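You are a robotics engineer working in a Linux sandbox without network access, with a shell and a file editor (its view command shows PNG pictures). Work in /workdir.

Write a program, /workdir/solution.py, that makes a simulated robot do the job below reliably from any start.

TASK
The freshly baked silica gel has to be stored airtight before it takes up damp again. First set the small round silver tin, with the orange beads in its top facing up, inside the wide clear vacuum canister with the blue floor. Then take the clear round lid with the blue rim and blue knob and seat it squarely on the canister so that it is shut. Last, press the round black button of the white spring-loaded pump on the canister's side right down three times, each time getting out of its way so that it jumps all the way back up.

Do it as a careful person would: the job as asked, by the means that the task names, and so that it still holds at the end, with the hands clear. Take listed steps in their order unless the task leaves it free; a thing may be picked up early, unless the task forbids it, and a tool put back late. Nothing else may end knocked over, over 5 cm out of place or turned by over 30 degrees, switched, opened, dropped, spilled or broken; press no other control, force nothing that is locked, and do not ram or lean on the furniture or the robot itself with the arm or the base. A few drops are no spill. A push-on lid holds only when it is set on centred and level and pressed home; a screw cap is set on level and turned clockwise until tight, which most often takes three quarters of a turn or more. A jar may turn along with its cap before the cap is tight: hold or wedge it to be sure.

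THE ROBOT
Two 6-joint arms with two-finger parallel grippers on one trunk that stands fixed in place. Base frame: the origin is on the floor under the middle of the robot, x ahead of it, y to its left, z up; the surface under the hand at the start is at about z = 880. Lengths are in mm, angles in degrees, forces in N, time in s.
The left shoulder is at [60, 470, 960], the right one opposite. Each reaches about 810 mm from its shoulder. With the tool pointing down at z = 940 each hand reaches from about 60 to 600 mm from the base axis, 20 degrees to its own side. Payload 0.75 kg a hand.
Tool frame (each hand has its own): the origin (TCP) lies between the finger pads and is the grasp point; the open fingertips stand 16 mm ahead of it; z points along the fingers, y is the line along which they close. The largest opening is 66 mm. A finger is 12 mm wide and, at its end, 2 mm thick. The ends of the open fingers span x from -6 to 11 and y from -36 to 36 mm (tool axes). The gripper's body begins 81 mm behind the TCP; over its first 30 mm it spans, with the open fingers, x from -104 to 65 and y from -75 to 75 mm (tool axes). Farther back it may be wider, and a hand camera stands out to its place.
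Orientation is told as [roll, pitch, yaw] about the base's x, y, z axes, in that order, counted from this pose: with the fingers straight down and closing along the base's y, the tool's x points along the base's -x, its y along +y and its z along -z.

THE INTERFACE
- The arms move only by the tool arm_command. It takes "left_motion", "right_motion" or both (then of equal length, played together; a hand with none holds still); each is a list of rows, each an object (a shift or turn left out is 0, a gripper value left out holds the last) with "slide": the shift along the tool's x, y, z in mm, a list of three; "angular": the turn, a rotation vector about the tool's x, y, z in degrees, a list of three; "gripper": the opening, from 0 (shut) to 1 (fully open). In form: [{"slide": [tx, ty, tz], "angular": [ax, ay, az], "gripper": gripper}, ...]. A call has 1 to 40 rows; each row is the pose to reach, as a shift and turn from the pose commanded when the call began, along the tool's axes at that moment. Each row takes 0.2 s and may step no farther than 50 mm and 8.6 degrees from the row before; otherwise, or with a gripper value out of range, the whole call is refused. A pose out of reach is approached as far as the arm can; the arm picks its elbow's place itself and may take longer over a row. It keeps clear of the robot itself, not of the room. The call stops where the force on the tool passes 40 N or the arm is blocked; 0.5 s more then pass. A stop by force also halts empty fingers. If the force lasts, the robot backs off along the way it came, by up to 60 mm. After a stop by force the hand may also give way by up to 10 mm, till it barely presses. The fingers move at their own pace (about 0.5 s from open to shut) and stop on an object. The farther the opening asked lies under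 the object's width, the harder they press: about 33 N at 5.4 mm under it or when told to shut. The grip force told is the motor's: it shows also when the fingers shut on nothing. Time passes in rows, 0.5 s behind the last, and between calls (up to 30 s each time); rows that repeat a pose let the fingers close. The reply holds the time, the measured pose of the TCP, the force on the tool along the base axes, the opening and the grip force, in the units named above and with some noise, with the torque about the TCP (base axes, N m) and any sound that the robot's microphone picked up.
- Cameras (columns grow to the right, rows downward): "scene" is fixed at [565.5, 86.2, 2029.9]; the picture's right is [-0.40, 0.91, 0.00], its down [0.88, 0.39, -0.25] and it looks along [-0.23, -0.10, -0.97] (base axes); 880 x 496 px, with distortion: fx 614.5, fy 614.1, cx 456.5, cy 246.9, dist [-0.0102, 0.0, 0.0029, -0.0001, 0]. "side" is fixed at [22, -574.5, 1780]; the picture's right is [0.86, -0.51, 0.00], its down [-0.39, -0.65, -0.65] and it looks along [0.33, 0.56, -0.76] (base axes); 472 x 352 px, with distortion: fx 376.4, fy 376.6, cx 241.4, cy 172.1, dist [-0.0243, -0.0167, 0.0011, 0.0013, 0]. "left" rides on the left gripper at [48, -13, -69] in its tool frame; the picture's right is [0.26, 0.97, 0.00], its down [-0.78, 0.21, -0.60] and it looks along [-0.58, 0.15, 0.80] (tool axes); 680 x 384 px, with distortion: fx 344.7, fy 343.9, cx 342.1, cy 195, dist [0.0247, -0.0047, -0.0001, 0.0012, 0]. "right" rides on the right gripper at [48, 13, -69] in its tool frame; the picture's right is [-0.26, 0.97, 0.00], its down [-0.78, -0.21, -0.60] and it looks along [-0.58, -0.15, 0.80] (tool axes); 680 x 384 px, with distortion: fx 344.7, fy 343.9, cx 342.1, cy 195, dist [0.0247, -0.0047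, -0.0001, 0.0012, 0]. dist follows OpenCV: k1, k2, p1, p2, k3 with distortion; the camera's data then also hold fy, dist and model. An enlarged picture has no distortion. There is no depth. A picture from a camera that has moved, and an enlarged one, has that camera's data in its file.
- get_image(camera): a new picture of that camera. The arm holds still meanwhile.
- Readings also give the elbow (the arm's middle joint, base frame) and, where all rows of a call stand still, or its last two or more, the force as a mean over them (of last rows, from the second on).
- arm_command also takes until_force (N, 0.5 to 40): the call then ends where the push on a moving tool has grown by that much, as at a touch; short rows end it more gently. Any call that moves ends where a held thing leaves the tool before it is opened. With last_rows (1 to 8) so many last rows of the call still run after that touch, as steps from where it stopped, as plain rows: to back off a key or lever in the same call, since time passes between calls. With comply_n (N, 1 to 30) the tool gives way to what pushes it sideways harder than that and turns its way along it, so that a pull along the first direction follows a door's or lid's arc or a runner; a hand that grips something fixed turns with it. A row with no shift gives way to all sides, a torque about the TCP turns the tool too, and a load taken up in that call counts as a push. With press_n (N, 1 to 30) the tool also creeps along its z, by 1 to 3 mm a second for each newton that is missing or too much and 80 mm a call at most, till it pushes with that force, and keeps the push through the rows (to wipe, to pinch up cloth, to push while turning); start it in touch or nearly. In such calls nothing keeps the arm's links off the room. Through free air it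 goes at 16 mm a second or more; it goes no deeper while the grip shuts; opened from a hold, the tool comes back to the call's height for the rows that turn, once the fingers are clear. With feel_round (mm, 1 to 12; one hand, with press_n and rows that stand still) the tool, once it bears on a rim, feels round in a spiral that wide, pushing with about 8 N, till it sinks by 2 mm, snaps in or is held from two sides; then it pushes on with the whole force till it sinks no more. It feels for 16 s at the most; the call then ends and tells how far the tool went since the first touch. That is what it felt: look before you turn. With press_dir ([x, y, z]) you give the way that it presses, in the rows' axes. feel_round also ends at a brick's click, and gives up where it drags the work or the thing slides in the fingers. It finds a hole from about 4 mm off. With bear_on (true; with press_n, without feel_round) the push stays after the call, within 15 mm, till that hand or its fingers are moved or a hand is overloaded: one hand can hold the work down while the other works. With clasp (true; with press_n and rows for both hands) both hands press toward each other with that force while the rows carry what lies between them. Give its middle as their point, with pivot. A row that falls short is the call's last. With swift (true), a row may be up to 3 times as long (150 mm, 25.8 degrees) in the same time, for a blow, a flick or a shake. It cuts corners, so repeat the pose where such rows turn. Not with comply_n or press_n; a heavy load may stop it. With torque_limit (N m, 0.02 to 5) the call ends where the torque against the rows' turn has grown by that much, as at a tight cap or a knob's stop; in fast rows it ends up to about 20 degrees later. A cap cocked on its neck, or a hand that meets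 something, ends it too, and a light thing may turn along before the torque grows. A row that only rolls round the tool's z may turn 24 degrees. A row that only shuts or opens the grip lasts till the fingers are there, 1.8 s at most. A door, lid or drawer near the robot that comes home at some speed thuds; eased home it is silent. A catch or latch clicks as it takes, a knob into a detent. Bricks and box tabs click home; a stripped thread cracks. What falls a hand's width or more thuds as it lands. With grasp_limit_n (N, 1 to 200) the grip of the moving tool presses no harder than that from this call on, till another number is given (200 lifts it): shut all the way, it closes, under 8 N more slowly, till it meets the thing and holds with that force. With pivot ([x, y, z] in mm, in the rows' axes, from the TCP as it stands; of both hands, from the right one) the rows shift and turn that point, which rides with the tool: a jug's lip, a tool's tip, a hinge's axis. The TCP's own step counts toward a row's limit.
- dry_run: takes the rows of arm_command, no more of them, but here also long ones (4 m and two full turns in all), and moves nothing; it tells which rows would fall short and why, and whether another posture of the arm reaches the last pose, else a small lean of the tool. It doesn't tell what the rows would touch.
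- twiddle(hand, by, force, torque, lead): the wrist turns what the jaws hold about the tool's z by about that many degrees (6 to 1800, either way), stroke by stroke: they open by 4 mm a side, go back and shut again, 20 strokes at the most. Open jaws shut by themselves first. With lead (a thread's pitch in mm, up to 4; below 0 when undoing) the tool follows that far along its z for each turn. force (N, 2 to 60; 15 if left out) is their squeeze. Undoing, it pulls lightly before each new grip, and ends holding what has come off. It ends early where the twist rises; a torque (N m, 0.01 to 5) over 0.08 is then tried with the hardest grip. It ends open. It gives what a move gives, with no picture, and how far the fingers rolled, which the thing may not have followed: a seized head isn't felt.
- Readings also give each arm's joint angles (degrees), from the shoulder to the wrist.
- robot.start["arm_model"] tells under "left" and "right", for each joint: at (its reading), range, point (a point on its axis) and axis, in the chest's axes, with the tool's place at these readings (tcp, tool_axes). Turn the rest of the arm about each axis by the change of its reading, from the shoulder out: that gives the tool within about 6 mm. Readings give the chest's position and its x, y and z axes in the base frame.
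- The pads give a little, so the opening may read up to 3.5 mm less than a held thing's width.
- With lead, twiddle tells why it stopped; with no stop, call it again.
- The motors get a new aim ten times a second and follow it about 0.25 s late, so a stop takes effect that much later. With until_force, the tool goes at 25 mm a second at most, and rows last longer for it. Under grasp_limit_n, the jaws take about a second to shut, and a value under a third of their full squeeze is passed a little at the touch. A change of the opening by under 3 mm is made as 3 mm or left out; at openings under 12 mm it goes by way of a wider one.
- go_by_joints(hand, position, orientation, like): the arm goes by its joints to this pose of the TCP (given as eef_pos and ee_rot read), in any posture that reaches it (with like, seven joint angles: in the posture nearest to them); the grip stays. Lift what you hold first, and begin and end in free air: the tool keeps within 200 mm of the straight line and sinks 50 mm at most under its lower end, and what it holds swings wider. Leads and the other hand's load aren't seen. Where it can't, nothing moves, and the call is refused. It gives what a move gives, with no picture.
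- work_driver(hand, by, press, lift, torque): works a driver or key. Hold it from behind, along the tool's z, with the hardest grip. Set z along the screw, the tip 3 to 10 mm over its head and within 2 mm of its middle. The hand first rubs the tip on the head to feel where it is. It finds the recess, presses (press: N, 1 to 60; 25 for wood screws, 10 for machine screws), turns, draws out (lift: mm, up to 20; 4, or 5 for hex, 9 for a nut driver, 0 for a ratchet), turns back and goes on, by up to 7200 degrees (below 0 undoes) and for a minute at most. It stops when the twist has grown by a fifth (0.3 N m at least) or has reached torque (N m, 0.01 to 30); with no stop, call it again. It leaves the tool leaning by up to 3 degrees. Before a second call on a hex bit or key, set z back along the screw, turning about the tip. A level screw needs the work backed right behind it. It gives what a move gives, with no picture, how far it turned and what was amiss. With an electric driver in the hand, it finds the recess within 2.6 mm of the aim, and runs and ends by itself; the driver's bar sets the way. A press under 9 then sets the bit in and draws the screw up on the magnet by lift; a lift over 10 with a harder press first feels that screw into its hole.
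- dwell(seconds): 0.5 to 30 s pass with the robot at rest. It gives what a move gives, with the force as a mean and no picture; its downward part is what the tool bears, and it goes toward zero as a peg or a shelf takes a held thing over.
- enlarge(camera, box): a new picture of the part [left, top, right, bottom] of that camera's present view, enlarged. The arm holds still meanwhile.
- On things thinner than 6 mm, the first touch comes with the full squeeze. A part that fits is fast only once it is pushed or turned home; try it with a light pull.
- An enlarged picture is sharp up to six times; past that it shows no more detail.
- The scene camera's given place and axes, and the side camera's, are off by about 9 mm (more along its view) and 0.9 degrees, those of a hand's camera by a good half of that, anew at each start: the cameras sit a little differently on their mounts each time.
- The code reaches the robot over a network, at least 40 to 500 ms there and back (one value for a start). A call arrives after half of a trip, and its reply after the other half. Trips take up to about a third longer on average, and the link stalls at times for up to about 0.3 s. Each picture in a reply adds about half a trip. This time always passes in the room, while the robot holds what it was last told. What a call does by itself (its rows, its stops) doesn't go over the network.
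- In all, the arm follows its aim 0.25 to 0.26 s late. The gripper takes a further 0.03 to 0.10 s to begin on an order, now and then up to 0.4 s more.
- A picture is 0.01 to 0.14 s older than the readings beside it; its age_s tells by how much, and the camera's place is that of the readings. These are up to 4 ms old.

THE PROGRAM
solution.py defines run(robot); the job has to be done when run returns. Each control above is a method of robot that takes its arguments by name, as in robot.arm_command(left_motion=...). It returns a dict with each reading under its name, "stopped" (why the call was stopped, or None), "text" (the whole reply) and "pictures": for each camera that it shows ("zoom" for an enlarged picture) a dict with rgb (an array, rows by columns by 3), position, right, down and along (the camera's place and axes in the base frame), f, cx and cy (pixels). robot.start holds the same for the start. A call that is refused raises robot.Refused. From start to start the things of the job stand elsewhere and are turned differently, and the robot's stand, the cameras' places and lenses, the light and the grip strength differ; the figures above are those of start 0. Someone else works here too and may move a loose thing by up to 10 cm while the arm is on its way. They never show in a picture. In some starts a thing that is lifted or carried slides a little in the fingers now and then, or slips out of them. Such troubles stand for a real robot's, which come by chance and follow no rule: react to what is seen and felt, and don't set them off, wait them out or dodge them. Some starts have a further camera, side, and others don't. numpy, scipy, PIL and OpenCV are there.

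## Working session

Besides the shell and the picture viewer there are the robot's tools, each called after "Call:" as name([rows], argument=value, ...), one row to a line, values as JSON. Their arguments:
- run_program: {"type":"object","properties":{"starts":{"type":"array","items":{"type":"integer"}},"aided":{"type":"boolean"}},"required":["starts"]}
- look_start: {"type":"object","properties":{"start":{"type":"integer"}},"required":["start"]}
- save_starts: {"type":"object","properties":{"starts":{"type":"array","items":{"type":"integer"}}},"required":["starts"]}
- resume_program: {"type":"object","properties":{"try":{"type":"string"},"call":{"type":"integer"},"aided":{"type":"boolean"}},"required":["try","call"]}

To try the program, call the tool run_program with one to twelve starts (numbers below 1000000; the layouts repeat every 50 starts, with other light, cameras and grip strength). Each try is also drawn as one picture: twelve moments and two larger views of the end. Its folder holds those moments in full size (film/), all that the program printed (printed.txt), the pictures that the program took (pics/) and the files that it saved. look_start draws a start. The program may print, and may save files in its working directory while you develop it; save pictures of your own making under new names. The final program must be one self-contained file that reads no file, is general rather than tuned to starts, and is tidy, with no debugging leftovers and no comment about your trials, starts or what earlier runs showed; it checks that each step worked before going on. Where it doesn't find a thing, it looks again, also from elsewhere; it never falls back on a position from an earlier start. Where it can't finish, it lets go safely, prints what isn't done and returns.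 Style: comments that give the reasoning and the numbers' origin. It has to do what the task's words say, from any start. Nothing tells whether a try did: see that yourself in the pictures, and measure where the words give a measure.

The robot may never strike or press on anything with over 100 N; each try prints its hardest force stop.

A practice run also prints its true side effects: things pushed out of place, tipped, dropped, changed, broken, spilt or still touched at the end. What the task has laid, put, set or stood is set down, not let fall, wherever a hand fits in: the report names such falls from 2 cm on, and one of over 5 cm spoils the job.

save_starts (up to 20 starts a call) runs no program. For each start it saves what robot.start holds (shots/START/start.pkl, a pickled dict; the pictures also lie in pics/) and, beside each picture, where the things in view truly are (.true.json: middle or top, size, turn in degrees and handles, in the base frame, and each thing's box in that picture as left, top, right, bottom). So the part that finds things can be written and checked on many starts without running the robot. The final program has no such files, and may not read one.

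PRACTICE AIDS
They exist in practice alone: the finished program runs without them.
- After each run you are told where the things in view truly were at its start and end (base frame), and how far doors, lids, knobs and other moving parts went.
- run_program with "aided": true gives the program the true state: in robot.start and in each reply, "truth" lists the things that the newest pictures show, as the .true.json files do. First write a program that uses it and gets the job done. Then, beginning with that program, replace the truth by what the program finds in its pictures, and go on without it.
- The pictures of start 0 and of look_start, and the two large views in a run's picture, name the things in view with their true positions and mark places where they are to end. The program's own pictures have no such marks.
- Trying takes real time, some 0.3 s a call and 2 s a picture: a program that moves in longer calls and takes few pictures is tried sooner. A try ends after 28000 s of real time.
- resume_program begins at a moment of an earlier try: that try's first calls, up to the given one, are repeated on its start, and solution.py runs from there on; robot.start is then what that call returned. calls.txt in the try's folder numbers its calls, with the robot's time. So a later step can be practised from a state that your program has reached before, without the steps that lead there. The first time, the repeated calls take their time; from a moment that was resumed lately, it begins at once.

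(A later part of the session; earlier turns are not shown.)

```bash
cd /workdir && ls && cat mk.sh && wc src/*.py && cat src/a.py
```

```text
exp.py
exp_lid.py
exph.py
g1.py
g2.py
g3.py
g4.py
g5.py
g6.py
g7.py
kin.py
lib0.py
mk.sh
mont.py
mot.py
mount.pkl
pics
plot.py
runs
shots
solution.py
src
start0
t1.py
t2.py
t3.py
t4.py
tab.py
v
vis.py
cat src/a.py src/b.py src/c.py src/dbg.py > solution.py; python3 -c "import ast;ast.parse(open('solution.py').read())"
  248  1629 11612 src/a.py
  234  1546 12038 src/b.py
  323  1823 14920 src/c.py
   35   297  2615 src/dbg.py
  840  5295 41185 total
"""Put the silica gel tin into the vacuum canister, seat the lid and work the pump three times.

The scene camera finds the things, but only to 3 cm, and the arms' readings are off by up to 1 cm. So every grasp
and the pump are homed in on with the hand's own camera, and the lid is centred by measuring it and the canister in
one picture, where the camera's error cancels. The right hand takes the tin and the pump, the left hand the lid.
Lengths are in mm, angles in degrees, poses are 4 x 4 matrices.
"""
from collections import namedtuple
from itertools import product

import cv2
import numpy as np
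from scipy.spatial.transform import Rotation

inv, norm = np.linalg.inv, np.linalg.norm
UP = np.array([0.0, 0.0, 1.0])
TABLE = 880.0


class Trouble(Exception):
    """Something is not as expected; the step is begun again with a fresh look."""


# ---------------------------------------------------------------------------------------------------- poses

def turn(degrees):
    return Rotation.from_rotvec(degrees, degrees=True).as_matrix()


def rotvec(R):
    return Rotation.from_matrix(R).as_rotvec(degrees=True)


def pose(p, R=np.eye(3)):
    T = np.eye(4)
    T[:3, :3], T[:3, 3] = R, p
    return T


def apply(T, points):
    return np.asarray(points, float) @ T[:3, :3].T + T[:3, 3]


def shifted(T, by):
    return pose(T[:3, 3] + by, T[:3, :3])


def nudge(T, by):
    """T shifted by by[:3] and turned about its own origin by by[3:], in base axes."""
    return pose(T[:3, 3] + by[:3], turn(by[3:]) @ T[:3, :3])


def between(A, B):
    """The nudge that takes pose A to pose B."""
    return np.r_[B[:3, 3] - A[:3, 3], rotvec(B[:3, :3] @ A[:3, :3].T)]


def lean(T):
    """How far a thing is from level."""
    return np.degrees(np.arccos(np.clip(T[2, 2], -1, 1)))


def heading(azimuth):
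    return turn(azimuth * UP)[:, 0]


def circle(n):
    a = np.arange(n) * 2 * np.pi / n
    return np.stack([np.cos(a), np.sin(a), 0 * a], axis=1)


# ---------------------------------------------------------------------------------------------------- the things

# A drum is an upright cylinder on a thing: radius, bottom, top and axis in the thing's frame (origin under its
# middle), the picture map that falls at its outline, by how much at least, and how many points are taken round it.
# The sizes are the things' own, measured in enlarged pictures from several sides.
Drum = namedtuple('Drum', 'r z0 z1 at map fall n')
FLOOR, RIM, STROKE = 6, 85, 45  # the canister's floor and rim over its foot, and the pump's travel
TIN_TOP = Drum(32.7, 18.5, 18.5, (0, 0), 'blue', 0.025, 72)  # its side mirrors the bench and shows no edge
RING = Drum(126, 0, 6.8, (0, 0), 'blue', 0.04, 120)
KNOB = Drum(19.2, 26.6, 37, (0, 0), 'blue', 0.04, 36)
WALL = Drum(125.4, 0, RIM, (0, 0), 'veil', 0.012, 120)
BUTTON = Drum(18.7, 136.7, 147, (-50, -150), 'dark', 0.06, 36)
VALVE = Drum(11, 42, 46, (55, -150), 'red', 0.1, 24)
TIN, LID, PUMP, CANISTER = [TIN_TOP], [RING, KNOB], [BUTTON, VALVE], [WALL, BUTTON, VALVE]
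BUTTON_ALONE = [BUTTON._replace(at=(0, 0), z0=BUTTON.z0 - BUTTON.z1, z1=0)]  # origin in the middle of its top


# ---------------------------------------------------------------------------------------------------- seeing

class View:
    """One picture, free of distortion, with its camera's pose T and the maps that things are found in."""

    def __init__(self, picture):
        rgb, self.f, self.c = picture['rgb'], picture['f'], np.array([picture['cx'], picture['cy']])
        if 'dist' in picture:
            given, wanted = (np.array([[self.f, 0, self.c[0]], [0, fy, self.c[1]], [0, 0, 1]])
                             for fy in (picture['fy'], self.f))
            grid = cv2.initUndistortRectifyMap(given, np.array(picture['dist'], float), None, wanted,
                                               rgb.shape[1::-1], cv2.CV_32FC1)
            rgb = cv2.remap(rgb, *grid, cv2.INTER_CUBIC, borderMode=cv2.BORDER_REPLICATE)
        self.rgb = rgb  # DEBUG
        self.size = np.array(rgb.shape[1::-1])
        axes = np.array([picture['right'], picture['down'], picture['along']]).T
        self.T = pose(picture['position'], Rotation.from_matrix(axes).as_matrix())
        r, g, b = cv2.split(cv2.GaussianBlur(rgb.astype(np.float32), (0, 0), 0.7))
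        # As a ratio, 'blue' hardly depends on the light: -0.2 on wood, 0 on grey, 0.35 on the blue parts.
        blue, dark = (b - r) / (b + r + 60), 1 - np.maximum(np.maximum(r, g), b) / 255
        self.maps = {'blue': blue, 'red': -blue, 'dark': dark, 'veil': blue,
                     'robot': np.float32((dark > 0.75) & (blue < 0.1))}

    def project(self, points):
        q = apply(inv(self.T), points)
        return self.c + self.f * q[..., :2] / np.maximum(q[..., 2:], 1)

    def pixels_per_mm(self, point):
        return self.f / norm(point - self.T[:3, 3])

    def sample(self, name, uv):
        """The map's values at pixels uv (rows x columns x 2); NaN outside the picture."""
        uv = uv.astype(np.float32)
        return cv2.remap(self.maps[name], uv[..., 0], uv[..., 1], cv2.INTER_LINEAR,
                         borderMode=cv2.BORDER_CONSTANT, borderValue=np.nan)

    def rings(self, name, spots, radius, height, n=24):
        """The map on a level ring over each spot."""
        return self.sample(name, self.project(spots[:, None] + radius * circle(n) + height * UP))

    def edge(self, name, uv, out, reach):
        """Where the map falls most steeply within reach pixels of uv along out, and by how much."""
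        t = np.arange(-reach - 1.5, reach + 1.6, 0.5)
        values = self.sample(name, uv[:, None] + t[:, None] * out[:, None])
        fall = np.nan_to_num(values[:, :-4] - values[:, 4:], nan=-9)
        k, i = fall[:, 1:-1].argmax(1) + 1, np.arange(len(uv))
        a, b, c = fall[i, k - 1], fall[i, k], fall[i, k + 1]
        peak = (b >= a) & (b >= c) & (np.minimum(a, c) > -9)
        offset = t[k + 2] + peak * 0.25 * (a - c) / np.minimum(a - 2 * b + c, -1e-6)  # top of the parabola
        return uv + offset[:, None] * out, np.where(peak, b, 0)


def outline(view, T, drum):
    """The drum's silhouette in the view: its points in the thing's frame, their pixels and outward normals."""
    eye, out = apply(inv(T), view.T[:3, 3]), circle(drum.n)
    points = drum.r * out + [*drum.at, 0]
    points[:, 2] = np.where(((eye - points) * out).sum(1) > 0, drum.z0, drum.z1)  # the near side ends at its foot
    uv = view.project(apply(T, points))
    normal = (view.project(apply(T, points + np.cross(UP, out))) - uv)[:, ::-1] * [-1, 1]
    return points, uv, normal / (norm(normal, axis=1)[:, None] + 1e-9)


def refine(misses, x, sigma, scale):
    """Gauss-Newton on misses(x), in pixels, that hardly heeds those beyond scale; sigma ties x to zero."""
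    for _ in range(5):
        r = misses(x)
        J = np.stack([(misses(x + d) - r) / 0.01 for d in 0.01 * np.eye(len(x))], axis=1)
        w = 1 / (1 + (r / scale) ** 2) ** 2 / max(scale, 1) ** 2
        x = x - np.linalg.solve(J.T @ (J * w[:, None]) + np.diag(sigma ** -2.0), J.T @ (w * r) + x / sigma ** 2)
    return x


def fit(view, drums, guess, level, height, tilt, yaw=1.0, reach=8.0):
    """Lay a thing's outlines on the edges that lie within reach mm of them. level, height, tilt and yaw tell how
    unsure the guess is. Gives the pose and, for each drum, the share of its outline that was found."""
    x, sigma = np.zeros(6), np.array([level, level, height, tilt, tilt, yaw], float)
    for share in (1, 0.7, 0.45, 0.25, 0.12, 0.1):
        T, found = nudge(guess, x), []
        pixels = max(2.0, share * reach * view.pixels_per_mm(T[:3, 3]))
        for k, drum in enumerate(drums):
            points, uv, out = outline(view, T, drum)
            hit, fall = view.edge(drum.map, uv, out, pixels)
            good = fall > drum.fall
            if drum.map != 'dark':
                good &= view.sample('robot', np.stack([hit - 3 * out, hit + 3 * out])).max(0) < 0.5
            found.append((np.full(good.sum(), k), points[good], hit[good], out[good]))
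        owner, points, hit, out = map(np.concatenate, zip(*found))

        def misses(x):
            return ((view.project(apply(nudge(guess, x), points)) - hit) * out).sum(1)

        x = refine(misses, x, sigma, pixels / 2)
    close = owner[np.abs(misses(x)) < 1.2]
    T, shares = nudge(guess, x), np.bincount(close, minlength=len(drums)) / [drum.n for drum in drums]
    show(view, T, drums, shares)  # DEBUG
    return T, shares


def share_of(contrast, full):
    """How much of each ring shows a contrast, from 0 to 1; what lies outside the picture counts a little."""
    return np.nan_to_num(np.clip(contrast / full, 0, 1), nan=0.2).mean(1)


def tin_score(view, spots):
    """A bright grey ring with orange in it and another colour round it; gears are black and pulleys plain there."""
    ring = view.rings('blue', spots, 27.5, 19, 16)
    grey = np.clip(1.5 - np.abs(ring) / 0.1, 0, 1) * (view.rings('dark', spots, 27.5, 19, 16) < 0.7)
    beads = sum(view.rings('blue', spots, r, 21, 16) for r in (4, 9, 14)) / 3
    around = view.rings('blue', spots, 39, 19, 16)
    return share_of(grey * (ring - beads), 0.06) * share_of(np.abs(ring - around), 0.06)


def lid_score(view, spots):
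    """A thin blue ring with a blue knob over its middle."""
    ring, inside, outside = (view.rings('blue', spots, r, 5, 40) for r in (121.5, 108, 135))
    knob = view.rings('blue', spots, 10, KNOB.z1, 8)
    return share_of(ring - np.maximum(inside, outside), 0.15) * (0.7 + 0.3 * share_of(knob, 0.1))


def valve_score(view, spots):
    """A red dot on blue: it marks the canister with its lid on or off."""
    inside, outside = (view.rings('blue', spots, r, VALVE.z1, 10) for r in (7, 16))
    return share_of(np.minimum(outside, -inside), 0.15)


def best_spot(view, score, middle, half, step):
    """The place level with middle, within half (x, y) of it, that scores best, and its score."""
    x, y = np.meshgrid(*(np.arange(-h, h + 0.1, step) for h in half))
    spots = np.stack([x.ravel(), y.ravel(), 0 * x.ravel()], axis=1) + middle
    scores = np.concatenate([score(view, part) for part in np.array_split(spots, len(spots) // 20000 + 1)])
    return spots[scores.argmax()], scores.max()


def round_the_valve(view, valve):
    """The canister's pose from the spot under its valve: the turn at which the blue block and the button show."""
    turns = turn(np.arange(-180, 180.0)[:, None] * UP)

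    def at(x, y):
        return valve + turns @ [x - VALVE.at[0], y - VALVE.at[1], 0]

    inside, outside = (view.rings('dark', at(*BUTTON.at), r, BUTTON.z1, 16) for r in (13, 25))
    score = (share_of(inside - outside, 0.3) + share_of(view.rings('blue', at(10, -150), 16, 40), 0.15)
             + share_of(view.rings('blue', at(0, 0), 80, FLOOR), 0.1))
    return pose(at(0, 0)[score.argmax()], turns[score.argmax()])


def slide_to_match(view, drums, guess, half):
    """The guess, shifted level by up to half to where its outlines have the most contrast."""
    shapes = [(drum, *outline(view, guess, drum._replace(n=24))) for drum in drums]
    pixels = 3.5 * view.pixels_per_mm(guess[:3, 3])

    def score(view, spots):
        total = 0
        for drum, points, _, out in shapes:
            uv = view.project(spots[:, None] + points @ guess[:3, :3].T)
            contrast = view.sample(drum.map, uv - pixels * out) - view.sample(drum.map, uv + pixels * out)
            total += share_of(contrast, 5 * drum.fall)
        return total

    return pose(best_spot(view, score, guess[:3, 3], (half, half), 2)[0], guess[:3, :3])
```

```bash
cd /workdir && cat src/b.py
```

```text
# ---------------------------------------------------------------------------------------------------- the arms

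DOWN = np.diag([-1.0, 1.0, -1.0])  # the tool's axes at roll = pitch = yaw = 0
JOINTS = [0, 1, 3, 4, 5, 6]  # of the seven that are told, the third never moves
WRIST = np.array([0.0, 0.0, -200.0])  # in the tool's axes, from the arm model
REACH = 597.0  # shoulder to wrist: the links give 606, and a straight elbow can't be steered
OPEN = 66.0
TRAVEL = TABLE + 205  # a TCP this high takes the fingers, and what they hold, over the pump


def tool_axes(azimuth, tilt):
    """Fingers pointing down but for a tilt towards azimuth, and closing level; the hand camera is underneath."""
    return Rotation.from_euler('ZY', [azimuth, -tilt], degrees=True).as_matrix() @ DOWN


def finger_edges(width):
    """Points on the outline of both fingers as the hand camera sees it, and the outline's direction (tool axes).
    The corners are measured in that camera's pictures at several openings."""
    corners = np.array([[13.87, 14.82, -14], [7.69, 2.22, 16], [7.69, -0.08, 16], [-2.06, -0.08, 16],
                        [-16.44, 3.9, -24]])
    points, directions = [], []
    for side in (1, -1):
        c = (corners + [0, width / 2, 0]) * [1, side, 1]
        for a, b, t in ((c[0], c[1], np.linspace(0.2, 0.95, 16)), (c[2], c[3], np.linspace(0.25, 0.8, 8)),
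                        (c[3], c[4], np.linspace(0.05, 0.8, 16))):
            points.append(a + t[:, None] * (b - a))
            directions.append(np.tile(side * (b - a) / norm(b - a), (len(t), 1)))
    return np.concatenate(points), np.concatenate(directions)


def hand_points():
    """Points all over the open hand, in the tool's axes, from boxes (x, y, z ranges) that are mirrored in y."""
    boxes = [((-10, 14), (44, 44), (0, 0)), ((-17, 22), (55, 55), (-20, -20)), ((-26, 31), (63, 63), (-60, -40)),
             ((-22, 22), (0, 78), (-74, -74)), ((-37, 31), (0, 78), (-100, -100)),  # fingers, and their rail
             ((44, 65), (24, 24), (-90, -69)), ((65, 65), (0, 0), (-90, -69)),  # the camera underneath
             ((-118, -40), (22, 22), (-115, -95)), ((-30, 30), (30, 30), (-170, -130))]  # bracket on top, motor
    half = np.array([p for box in boxes
                     for p in product(*(np.linspace(a, b, int(np.ceil((b - a) / 22)) + 1) for a, b in box))])
    return np.unique(np.concatenate([half, half * [1, -1, 1]]), axis=0)


HAND = hand_points()


def clearance(points, canister):
    """How far points are from the canister's wall, its pump and the blue block under the pump."""
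    x, y, z = np.moveaxis(apply(inv(canister), points), -1, 0)

    def beyond(*sides):
        return np.sqrt(sum(np.maximum(side, 0) ** 2 for side in sides))

    wall = beyond(np.abs(np.hypot(x, y) - 122.7) - 2.7, z - RIM)
    pump = beyond(np.hypot(x - BUTTON.at[0], y - BUTTON.at[1]) - 20, z - BUTTON.z1)
    block = beyond(np.abs(x) - 76, np.abs(y + 150) - 24, z - VALVE.z1)
    return np.minimum(np.minimum(wall, pump), block)


class Arm:
    """One arm, moved in straight lines to poses of its own readings."""

    def __init__(self, robot, side):
        self.robot, self.side, sign = robot, side, 1 if side == 'left' else -1
        model, chest = robot.start['arm_model'][side], np.array(robot.start['chest position'])
        self.zero, self.pivots = np.array(model['at'])[JOINTS], np.array(model['point'])[JOINTS] + chest
        self.axes = np.array(model['axis'])[JOINTS]
        self.axes /= norm(self.axes, axis=1)[:, None]
        self.tool = pose(model['tcp'] + chest, Rotation.from_matrix(np.array(model['tool_axes']).T).as_matrix())
        self.shoulder = self.pivots[1]
        self.rest = pose(self.shoulder + [220, 10 * sign, 200], DOWN)  # out of the scene camera's way
        self.read(robot.start)
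        self.command, self.lag, self.sag = self.T, np.zeros(6), np.zeros(6)
        # The hand camera in the tool's axes, as the interface gives it; calibrate corrects it.
        axes = [[0.256 * sign, -0.776, -0.577], [0.967, 0.205 * sign, 0.153 * sign], [0, -0.597, 0.803]]
        self.mount = pose([47.7, -12.7 * sign, -68.6], Rotation.from_matrix(axes).as_matrix())
        self.calibrated, self.holding = False, False

    def forward(self, q):
        """The tool's pose at joint angles q, and the Jacobian."""
        T, axes, pivots = np.eye(4), [], []
        for axis, pivot, R in zip(self.axes, self.pivots, turn(self.axes * (q - self.zero)[:, None])):
            axes.append(T[:3, :3] @ axis)
            pivots.append(apply(T, pivot))
            T = T @ pose(pivot - R @ pivot, R)
        T = T @ self.tool
        return T, np.vstack([np.cross(axes, T[:3, 3] - pivots).T, np.transpose(axes)])

    def joints(self, goal, q):
        """The joint angles near q that bring the tool to goal; damped, since the wrist may be nearly straight."""
        weight = np.repeat([1, 200], 3)  # a turn counts by what it moves 200 mm away
        for _ in range(20):
            T, J = self.forward(q)
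            error, J = weight * between(T, goal) * np.repeat([1, np.pi / 180], 3), weight[:, None] * J
            if norm(error) < 0.02:
                break
            q = q + np.clip(np.degrees(np.linalg.solve(J.T @ J + 9 * np.eye(6), J.T @ error)), -10, 10)
            q[2] = max(q[2], 10)  # the elbow stays bent the way it is
        return q

    def azimuth(self, point):
        return np.degrees(np.arctan2(point[1] - self.shoulder[1], point[0] - self.shoulder[0]))

    def pull_in(self, points, R):
        """The level shift towards the shoulder that brings TCPs at these points, with axes R, within reach."""
        wrist = points + R @ WRIST - self.shoulder
        level = wrist * [1, 1, 0]
        out = norm(level, axis=-1, keepdims=True)
        return -level / out * np.maximum(out - np.sqrt(REACH ** 2 - wrist[..., 2:] ** 2), 0)

    def reachable(self, T):
        return shifted(T, self.pull_in(T[:3, 3], T[:3, :3]))

    def tilt_to_reach(self, point, least):
        """The least outward tilt with which the TCP gets to point: a tilted hand adds to the arm's length."""
        for tilt in range(least, 63):
            if not self.pull_in(point, tool_axes(self.azimuth(point), tilt)).any():
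                return tilt
        raise Trouble(f"the {self.side} hand can't reach {point.round()}")

    def room(self, points, R, canister):
        """How far hand and forearm keep from the canister with the TCP at each point. The forearm is taken as level,
        which is its lowest, and 40 mm in radius."""
        wrist = points + R @ WRIST
        back = (self.shoulder - wrist) * [1, 1, 0]
        back /= norm(back, axis=-1, keepdims=True)
        forearm = wrist[..., None, :] + np.arange(0, 200, 30)[:, None] * back[..., None, :]
        return np.minimum(clearance(points[..., None, :] + HAND @ R.T, canister).min(-1),
                          clearance(forearm, canister).min(-1) - 40)

    def read(self, reply):
        def told(name):
            return np.array(reply[f'{self.side}_{name}'])

        self.T = pose(told('eef_pos'), Rotation.from_euler('xyz', told('ee_rot'), degrees=True).as_matrix() @ DOWN)
        self.q = self.joints(self.T, told('joint angles')[JOINTS])
        self.width = float(told('width'))

    def slack(self, q):
        """How far friction keeps each joint behind its command; the shoulder's grows with its load, so with reach."""
        wrist = apply(self.forward(q)[0], WRIST)
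        return np.array([0.15, 0.45 + 0.0014 * norm((wrist - self.shoulder)[:2]), 0.45, 0.1, 0.2, 0.1])

    def send(self, commands, width=None):
        """Play the commanded poses as rows. Tells whether they ran to their end."""
        rows = [inv(self.command) @ T for T in commands]
        rows = [{'slide': T[:3, 3].tolist(), 'angular': rotvec(T[:3, :3]).tolist()} for T in rows]
        if width is not None:
            rows[0]['gripper'] = width / OPEN
        reply = self.robot.arm_command(**{f'{self.side}_motion': rows})
        self.read(reply)
        note(self, reply, commands[-1])  # DEBUG
        self.command = self.T if reply['stopped'] else commands[-1]  # a stop sets the command to the reading
        return not reply['stopped']

    def aim(self, goal, step):
        """Send the tool to goal by step mm a row, each joint commanded ahead by its slack in the way it turns."""
        if norm(apply(goal, WRIST) - self.shoulder) > REACH + 6:
            raise Trouble(f"the {self.side} hand can't reach {goal[:3, 3].round()}")
        self.goal = goal  # DEBUG
        start, way = self.T, between(self.T, goal)
        count = int(np.clip(np.ceil(max(norm(way[:3]) / step, norm(way[3:]) / 5)), 1, 26))
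        q, commands = self.q, [self.command]
        for k in range(1, count + 1):
            before, q = q, self.joints(nudge(start, way * k / count), q)
            slack = self.slack(q)
            self.lag = np.clip(self.lag + (q - before) * slack / 0.04, -slack, slack)
            last = commands[-1]
            jump = between(last, nudge(self.forward(q + self.lag)[0], self.sag))
            parts = int(max(norm(jump[:3]) / 48, norm(jump[3:]) / 8)) + 1  # a row may take 50 mm and 8.6 degrees
            commands += [nudge(last, jump * (i + 1) / parts) for i in range(parts)]
        return self.send(commands[1:] + commands[-1:])

    def move(self, goal, step=25):
        """Go to goal through free air. What it falls short by is the arm's sag, and is allowed for from then on."""
        whole = self.aim(goal, step)
        short = between(self.T, goal)
        if self.holding and self.width < 10:
            self.holding = False
            raise Trouble(f'what the {self.side} hand held has slipped out')
        if not whole or norm(short[:3]) > 30:
            raise Trouble(f'the {self.side} hand was stopped on its way')
        self.sag = np.clip(self.sag + short, *np.outer([-1, 1], np.repeat([35, 5], 3)))

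    def travel(self, goal, step=35):
        """Go to goal by way of a height that is above everything near the work."""
        def raised(T):
            return self.reachable(shifted(T, max(TRAVEL - T[2, 3], 0) * UP))

        if self.T[2, 3] < TRAVEL - 15:
            self.move(raised(self.T), 20)
        if goal[2, 3] < TRAVEL - 15:
            self.move(raised(goal), step)
        self.move(self.reachable(goal), step)

    def park(self):
        if norm(between(self.T, self.rest)) > 30:
            self.travel(self.rest)

    def grip(self, width):
        self.send([self.command] * 4, width)  # the fingers take 0.5 s and may begin 0.5 s late

    def look(self):
        view = View(picture(self.robot.get_image(camera=self.side))[self.side])
        view.T = self.T @ self.mount
        return view

    def calibrate(self):
        """The camera may sit 1 cm from where it is said to; the outline of the open fingers shows where."""
        if self.calibrated:
            return
        view, (points, directions) = self.look(), finger_edges(self.width)

        def seen(x, points=points):
            view.T = nudge(self.mount, x)
            return view.project(points)

        x = np.zeros(6)
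        out = (seen(x, points + directions) - seen(x))[:, ::-1] * [-1, 1]
        out /= norm(out, axis=1)[:, None]
        shifts = np.mgrid[-15:16:1.5, -12:13:1.5, -15:16:3].reshape(3, -1).T
        uv = seen(x, points - shifts[:, None])
        contrast = view.sample('dark', uv - 4 * out) - view.sample('dark', uv + 4 * out)
        x[:3] = shifts[np.nansum(contrast, axis=1).argmax()]
        for reach in (8, 5, 3, 2):
            hit, fall = view.edge('dark', seen(x), out, reach)

            def misses(x):
                return ((seen(x) - hit) * out).sum(1)[fall > 0.08]

            x = refine(misses, x, np.repeat([10.0, 1.0], 3), reach / 3)
        log(self.side, 'mount', x, np.sum(np.abs(misses(x)) < 1) / len(points))  # DEBUG
        if np.sum(np.abs(misses(x)) < 1) > 0.6 * len(points):
            self.mount, self.calibrated = nudge(self.mount, x), True
```

```bash
cd /workdir && cat src/c.py src/dbg.py
```

```text
# ---------------------------------------------------------------------------------------------------- the job

BENCH, BENCH_HALF = np.array([510, 0, TABLE]), (230, 640)  # the part of the bench that the hands reach
TIN_TILT = 35  # enough to reach into the canister; from 45 on the wrist would be straight at the tin
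TIN_GRIP = pose([-2.8, 0, -16])  # from the middle of the fingertips to the TCP


class Job:
    def __init__(self, robot):
        self.robot, self.left, self.right = robot, Arm(robot, 'left'), Arm(robot, 'right')
        self.strokes = 0

    # The scene camera

    def survey(self):
        """Take both hands out of the way and find the canister."""
        self.right.park()
        self.left.park()
        self.scene = View(picture(self.robot.get_image(camera='scene'))['scene'])
        valve, score = best_spot(self.scene, valve_score, BENCH, BENCH_HALF, 3)
        log('valve', valve, score)  # DEBUG
        if score < 0.5:
            raise Trouble("the canister isn't seen")
        guess = round_the_valve(self.scene, valve)
        self.close_up = self.enlarge(apply(guess, [0, -25, 60]), 185)
        guess = fit(self.close_up, PUMP, guess, 10, 10, 0.3, 3)[0]
        self.canister, found = fit(self.close_up, CANISTER, guess, 5, 15, 0.7, 2, reach=5)
        if found[1:].max() < 0.5:
            raise Trouble("the canister isn't seen")

    def enlarge(self, point, half):
        middle, half = self.scene.project(point), half * self.scene.pixels_per_mm(point)
        box = np.clip([middle - half, middle + half], 0, self.scene.size)
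        return View(picture(self.robot.enlarge(camera='scene', box=box.astype(int).ravel().tolist()))['zoom'])

    def watch_canister(self):
        """A new close-up. Wood where the blue floor and block were means that the canister has been moved."""
        view = self.enlarge(apply(self.canister, [0, -25, 60]), 185)
        block = [[x, y, 40] for x in range(-20, 41, 10) for y in (-162, -150)]
        points = apply(self.canister, [[*(112 * circle(72) + FLOOR * UP), *block]])
        was, now = (v.sample('blue', v.project(points)) for v in (self.close_up, view))
        log('bare', np.sum((was > 0.1) & (now < -0.07)), np.sum(was > 0.1))  # DEBUG
        if np.sum((was > 0.1) & (now < -0.07)) > 5:
            raise Trouble('the canister has been moved')
        return view

    # The tin

    def find_tin(self):
        spot, score = best_spot(self.scene, tin_score, BENCH, BENCH_HALF, 4)
        log('tin', spot, score)  # DEBUG
        if score < 0.4:
            raise Trouble("the tin isn't seen with its beads up")
        return spot

    def tin_is_in(self):
        spot = self.find_tin()
        return norm((spot - self.canister[:3, 3])[:2]) < 100

    def sight_canister(self):
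        """Where the right hand's readings have the canister, less where the scene camera has it."""
        arm, middle = self.right, self.canister[:3, 3]
        azimuth = arm.azimuth(middle)
        arm.travel(pose(middle * [1, 1, 0] + (TRAVEL + 40) * UP - 170 * heading(azimuth), tool_axes(azimuth, 8)))
        arm.calibrate()
        view = arm.look()
        guess = slide_to_match(view, CANISTER, pose([*middle[:2], TABLE], self.canister[:3, :3]), 45)
        seen, found = fit(view, CANISTER, guess, 10, 8, 2, 2, reach=10)
        self.watch_canister()
        if found.sum() < 0.9:
            raise Trouble("the right hand doesn't see the canister")
        log('offset', seen[:3, 3] - middle)  # DEBUG
        return seen[:3, 3] - middle

    def pick_tin(self, spot, canister):
        """The tin is as wide as the open hand, so the fingertips can't come down over it. They slide on from the
        side, 1 cm over the bench, and its round side lets it centre itself between them."""
        arm = self.right
        stations = [(85, 100), (55, 50), (50, 25), (48, 0), (25, 0), (0, 0)]  # behind the grasp, over it

        def at(tin, azimuth, back, up):
            return tin @ pose((13 + up) * UP - back * heading(azimuth), tool_axes(azimuth, TIN_TILT)) @ TIN_GRIP

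        def merit(swing):
            poses = np.array([at(pose(spot), arm.azimuth(spot) + swing, *station) for station in stations])
            return min(arm.room(poses[:, :3, 3], poses[0, :3, :3], canister).min(), 20) - 0.2 * abs(swing)

        azimuth = arm.azimuth(spot) + max(range(-40, 41, 5), key=merit)
        log('swing', azimuth - arm.azimuth(spot), merit(azimuth - arm.azimuth(spot)))  # DEBUG
        arm.travel(at(pose(spot), azimuth, *stations[0]))
        arm.calibrate()
        view = arm.look()
        spot, score = best_spot(view, tin_score, spot, (45, 45), 3)
        tin, found = fit(view, TIN, pose(spot), 10, 10, 3)
        for station in stations[1:]:
            if found[0] < 0.4:
                raise Trouble("the tin isn't where it was")
            arm.move(at(tin, azimuth, *station), 12)
            tin, found = fit(arm.look(), TIN, tin, 3, 3, 1, reach=5)
        arm.grip(0)
        if arm.width < 58:  # off its middle it is narrower, and would be squeezed out
            raise Trouble("the fingers didn't get the tin by its middle")
        arm.holding = True
        return inv(arm.T) @ tin

    def way_in(self, canister, held):
        """Poses from over the rim down to the floor. The whole hand must go inside the wall and the forearm past
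        the pump, with as little more tilt than at the grasp as the reach allows."""
        arm, best = self.right, (-np.inf, None)
        tin = apply(held, 33 * circle(16))
        spots = np.array([(x, y, FLOOR) for x in range(-72, 73, 8) for y in range(-72, 73, 8) if np.hypot(x, y) < 73])
        for tilt, swing in product(range(TIN_TILT, 60, 3), (-20, -10, 0, 10)):
            R = tool_axes(arm.azimuth(canister[:3, 3]) + swing, tilt)
            lowest = [*(R @ held[:3, 3])[:2], (tin @ R.T)[:, 2].min()]
            ways = (canister[:3, 3] + spots - lowest)[:, None] + np.outer([105, 70, 45, 20, 0], UP)
            pull = arm.pull_in(ways, R)
            within = ~pull[:, -1].any(1)
            if within.any():
                ways = (ways + pull)[within]
                room = arm.room(ways, R, canister).min(1)
                merit = np.minimum(room, 25) - 0.4 * (tilt - TIN_TILT) - 0.05 * (abs(swing) + norm(spots[within], axis=1))
                if merit.max() > best[0]:
                    best = merit.max(), [pose(p, R) for p in ways[merit.argmax()]]
                    why = tilt, swing, spots[within][merit.argmax()], room[merit.argmax()]  # DEBUG
        if best[1] is None:
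            raise Trouble('the canister is out of reach')
        log('way in', *why)  # DEBUG
        return best[1]

    def store_tin(self):
        arm = self.right
        self.survey()
        if not arm.holding:
            if self.tin_is_in():
                return True
            spot = self.find_tin()
            self.offset = self.sight_canister()
            self.held = self.pick_tin(spot + self.offset * [1, 1, 0], shifted(self.canister, self.offset))
        way = self.way_in(shifted(self.canister, self.offset), self.held)
        arm.travel(arm.reachable(shifted(way[0], (TRAVEL - way[0][2, 3]) * UP)), 25)
        fit(arm.look(), TIN, arm.T @ self.held, 3, 3, 5, reach=5)  # DEBUG
        try:
            for T in way[:-1]:
                self.watch_canister()
                arm.move(T, 12)
            self.touch_down(arm, way[-1])
            self.let_go(arm)
        finally:
            for T in way[::-1]:
                if T[2, 3] > arm.T[2, 3] + 10:
                    arm.move(T, 12)
        return False

    def touch_down(self, arm, T):
        """The arm gives way by about 2 mm a newton, so an aim 14 mm too low sets a thing down softly for sure."""
        arm.aim(shifted(T, -14 * UP), 6)
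        if arm.T[2, 3] > T[2, 3] + 14:
            raise Trouble(f'something is in the way under the {arm.side} hand')

    def let_go(self, arm):
        arm.aim(arm.T, 10)  # ease off, so that the hand doesn't sink when it opens
        arm.holding = False
        arm.grip(OPEN)

    # The lid

    def find_lid(self):
        spot, score = max((best_spot(self.scene, lid_score, BENCH + z * UP, BENCH_HALF, 4) for z in (0, RIM)),
                          key=lambda found: found[1])
        log('lid', spot, score)  # DEBUG
        lid, found = fit(self.enlarge(spot, 160), LID, pose(spot), 30, 30, 2)
        if score < 0.3 or found[0] < 0.4:
            raise Trouble("the lid isn't seen")
        return lid

    def off_seat(self, lid):
        """How far the lid is from its seat. Distance from the scene camera is unsure, so the lid is taken at the
        rim's height on its line of sight."""
        eye, seat = self.scene.T[:3, 3], apply(self.canister, RIM * UP)
        return eye + (lid[:3, 3] - eye) * (seat[2] - eye[2]) / (lid[2, 3] - eye[2]) - seat

    def pick_lid(self, in_scene):
        arm, spot = self.left, in_scene[:3, 3] + (TABLE - self.canister[2, 3]) * UP
        azimuth = arm.azimuth(spot)
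        tilt = max(arm.tilt_to_reach(p, 30) for p in (spot + 80 * UP, [*self.canister[:2, 3], TABLE] + 160 * UP)) + 3
        log('lid tilt', tilt)  # DEBUG
        arm.travel(pose(spot + 150 * UP - 100 * heading(azimuth), tool_axes(azimuth, 20)))
        arm.calibrate()
        view = arm.look()
        lid, found = fit(view, LID, slide_to_match(view, LID, pose(spot), 50), 10, 10, 3, reach=12)
        for back, up in ((45, 55), (25, 25), (0, 0)):
            if found[1] < 0.5:
                raise Trouble("the lid isn't where it was")
            # The knob comes 13 mm deep between the fingers; their tips then stay 1 cm over the lid.
            arm.move(lid @ pose((32 + up) * UP - back * heading(azimuth), tool_axes(azimuth, tilt)) @ pose(-3 * UP), 12)
            lid, found = fit(arm.look(), LID, lid, 3, 3, 1, reach=6)
        arm.grip(0)
        if abs(arm.width - 2 * KNOB.r) > 4:
            raise Trouble("the fingers didn't get the knob")
        arm.holding = True
        return inv(arm.T) @ lid, lid[:3, 3] - in_scene[:3, 3]

    def seat_lid(self):
        arm = self.left
        self.survey()
        if not arm.holding:
            lid = self.find_lid()
            log('off seat', self.off_seat(lid), lid[2, 3] - self.canister[2, 3])  # DEBUG
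            if norm(self.off_seat(lid)) < 4:
                return True
            self.held, self.offset = self.pick_lid(lid)
        seat = apply(self.canister, RIM * UP)
        azimuth = arm.azimuth(seat)
        ahead = self.held[:3, :3].T @ UP
        R = turn((azimuth - np.degrees(np.arctan2(ahead[1], ahead[0]))) * UP)

        def over(up, back=0):
            return pose(seat + self.offset + up * UP - back * heading(azimuth), R) @ inv(self.held)

        def measure():
            view = self.watch_canister()
            guess = shifted(arm.T @ self.held, -self.offset)
            lid, found = fit(view, [RING], slide_to_match(view, [RING], guess, 24), 10, 10, 2, reach=6)
            if found[0] < 0.35:
                raise Trouble("the lid isn't seen over the canister")
            self.offset = (arm.T @ self.held)[:3, 3] - lid[:3, 3]
            log('over seat', lid[:3, 3] - seat, self.off_seat(lid), 'offset', self.offset)  # DEBUG
            return lid

        arm.travel(over(85, 25), 25)
        for up, back in ((45, 10), (25, 0), (15, 0)):
            measure()
            arm.move(arm.reachable(over(up, back)), 12)
        for _ in range(4):
            measure()
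            self.touch_down(arm, over(0))
            if norm(self.off_seat(measure())) < 2:
                break
            arm.move(over(15), 12)
        self.let_go(arm)
        arm.move(shifted(arm.T, 40 * UP - 35 * heading(azimuth)), 15)
        return False

    # The pump

    def pump(self):
        arm = self.right
        self.survey()
        top = pose([*apply(self.canister, [*BUTTON.at, BUTTON.z1])[:2], TABLE + BUTTON.z1])
        azimuth = arm.azimuth(top[:3, 3])
        R = tool_axes(azimuth, arm.tilt_to_reach(top[:3, 3] + 45 * UP + 15 * heading(azimuth), 25))

        def at(back, up):
            return pose(top[:3, 3] + up * UP - back * heading(azimuth) - R @ [5, 0, 16], R)

        def sight(*unsure, reach):
            seen, found = fit(arm.look(), BUTTON_ALONE, top, *unsure, reach=reach)
            if found[0] < 0.45:
                raise Trouble("the pump's button isn't where it was")
            return seen

        arm.travel(pose(top[:3, 3] + 90 * UP - 90 * heading(azimuth), tool_axes(azimuth, 15)))
        top = slide_to_match(arm.look(), BUTTON_ALONE, top, 45)
        top = sight(10, 10, 2, reach=10)
        for back, up in ((25, 40), (0, 20)):
            arm.move(arm.reachable(at(back, up)))
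            top = sight(3, 3, 1, reach=6)
        arm.grip(0)
        while self.strokes < 3:
            arm.move(at(0, 12))
            top = sight(3, 3, 1, reach=6)
            depth = self.press(at(0, 0))
            arm.move(at(0, 22), 30)
            log('stroke', depth)  # DEBUG
            if abs(depth - STROKE) > 8:
                raise Trouble(f'the pump went down by {depth:.0f} mm')
            self.strokes += 1
            top = sight(3, 3, 1, reach=6)
        arm.grip(OPEN)
        return True

    def press(self, touch):
        """Push down from the pose touch till the pump is at its stop, and tell how deep that is. The spring holds
        the soft arm back, so the aim is led on by what the hand fell short, sideways too."""
        arm, lead, depth, stalls = self.right, np.zeros(6), 0.0, 0
        for _ in range(16):
            goal = shifted(touch, -min(depth + 20, max(STROKE + 3, depth + 6)) * UP)
            if not arm.aim(nudge(goal, lead), 12):
                return max(depth, touch[2, 3] - arm.T[2, 3])
            lead += between(arm.T, goal)
            before, depth = depth, touch[2, 3] - arm.T[2, 3]
            stalls = stalls + 1 if depth > STROKE - 8 and depth - before < 0.5 else 0
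            if stalls == 2 or depth > STROKE + 10:
                break
        return depth

    def do(self, step):
        for _ in range(7):
            try:
                if step():
                    return True
            except Trouble as trouble:
                print(f'{trouble}; looking again')
                log('TROUBLE', trouble)  # DEBUG
                for arm in (self.left, self.right):
                    if not arm.holding and arm.width < OPEN - 3:
                        arm.grip(OPEN)
        return False


def run(robot):
    job = Job(robot)
    for step, name in ((job.store_tin, 'the tin is not in the canister'), (job.seat_lid, 'the lid is not on'),
                       (job.pump, 'the pump is not worked three times')):
        log('=====', step.__name__)  # DEBUG
        if not job.do(step):
            print('Not done:', name)
            break
    job.right.park()
    job.left.park()
    final(robot, job)  # DEBUG


import pickle
np.set_printoptions(precision=1, suppress=True, linewidth=200)
TRUTH, JLOG, _LOG, _N = {}, [], [], [0]
def log(*a):
    if not _LOG: _LOG.append(open('log.txt', 'w'))
    _LOG[0].write(' '.join(str(round(x, 2)) if isinstance(x, float) else np.array2string(x, precision=2 if np.abs(x).max(initial=0) < 1.01 else 1) if isinstance(x, np.ndarray) else str(x) for x in a) + '\n'); _LOG[0].flush()
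def picture(reply):
    for t in reply.get('truth', []): TRUTH[t['name']] = t
    return reply['pictures']
def show(view, T, drums, shares):
    name = {TIN_TOP: 'tin', RING: 'lid', WALL: 'can', BUTTON: 'pump'}.get(drums[0], 'button')
    im = view.rgb[..., ::-1].copy()
    for d in drums:
        for u in outline(view, T, d)[1]:
            if np.abs(u).max() < 5000: cv2.circle(im, (int(u[0] * 8), int(u[1] * 8)), 6, (0, 0, 255), -1, cv2.LINE_AA, 3)
    _N[0] += 1
    cv2.imwrite(f'fit_{_N[0]:03d}_{name}.jpg', im)
    pickle.dump((cv2.imencode('.png', view.rgb)[1], view.f, view.c, view.T, T, dict(TRUTH)), open(f'fit_{_N[0]:03d}_{name}.pkl', 'wb'))
    t = TRUTH.get({'tin': 'silica gel tin', 'lid': 'canister lid', 'button': 'vacuum pump'}.get(name, 'vacuum canister inside'), {})
    log(f'  fit{_N[0]}', name, 'S' if view.T[2, 3] > 1600 else 'H', T[:3, 3], rotvec(T[:3, :3]), shares, 'true', *[t[k] for k in ('centre', 'top', 'tilt', 'now') if k in t])
def note(arm, reply, command):
    g = getattr(arm, 'goal', arm.T); e = between(g, arm.T)
    snd = ' '.join(l for l in reply['text'].split('\n') if any(w in l.lower() for w in ('sound', 'click', 'thud', 'hiss', 'heard')))
    log(' ', arm.side[0], g[:3, 3].round().astype(int), 'err', e[:3].round(1), e[3:].round(1), 'sag', arm.sag[:3].round().astype(int), 'F', np.round(reply[arm.side + '_wrist_force']).astype(int), 'w', arm.width, reply['stopped'] or '', snd)
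    JLOG.append((arm.side, arm.q, arm.joints(command, arm.q), arm.lag, arm.holding, reply['stopped'])); pickle.dump(JLOG, open('jlog.pkl', 'wb'))
def final(robot, job):
    if 'side' in robot.start['pictures']:
        u = View(robot.start['pictures']['side']).project(apply(job.canister, [0, -90, 50]))
        try:
            r = picture(robot.enlarge(camera='side', box=[max(0, int(u[0]) - 70), max(0, int(u[1]) - 52), int(u[0]) + 70, int(u[1]) + 52]))
            cv2.imwrite('end.jpg', r['zoom']['rgb'][..., ::-1])
        except Exception as e: log('no end picture', e)
    log('END', *[TRUTH.get(n, {}).get(k) for n, k in (('silica gel tin', 'centre'), ('silica gel tin', 'tilt'), ('vacuum canister inside', 'top'), ('canister lid', 'centre'), ('canister lid', 'tilt'))])
```

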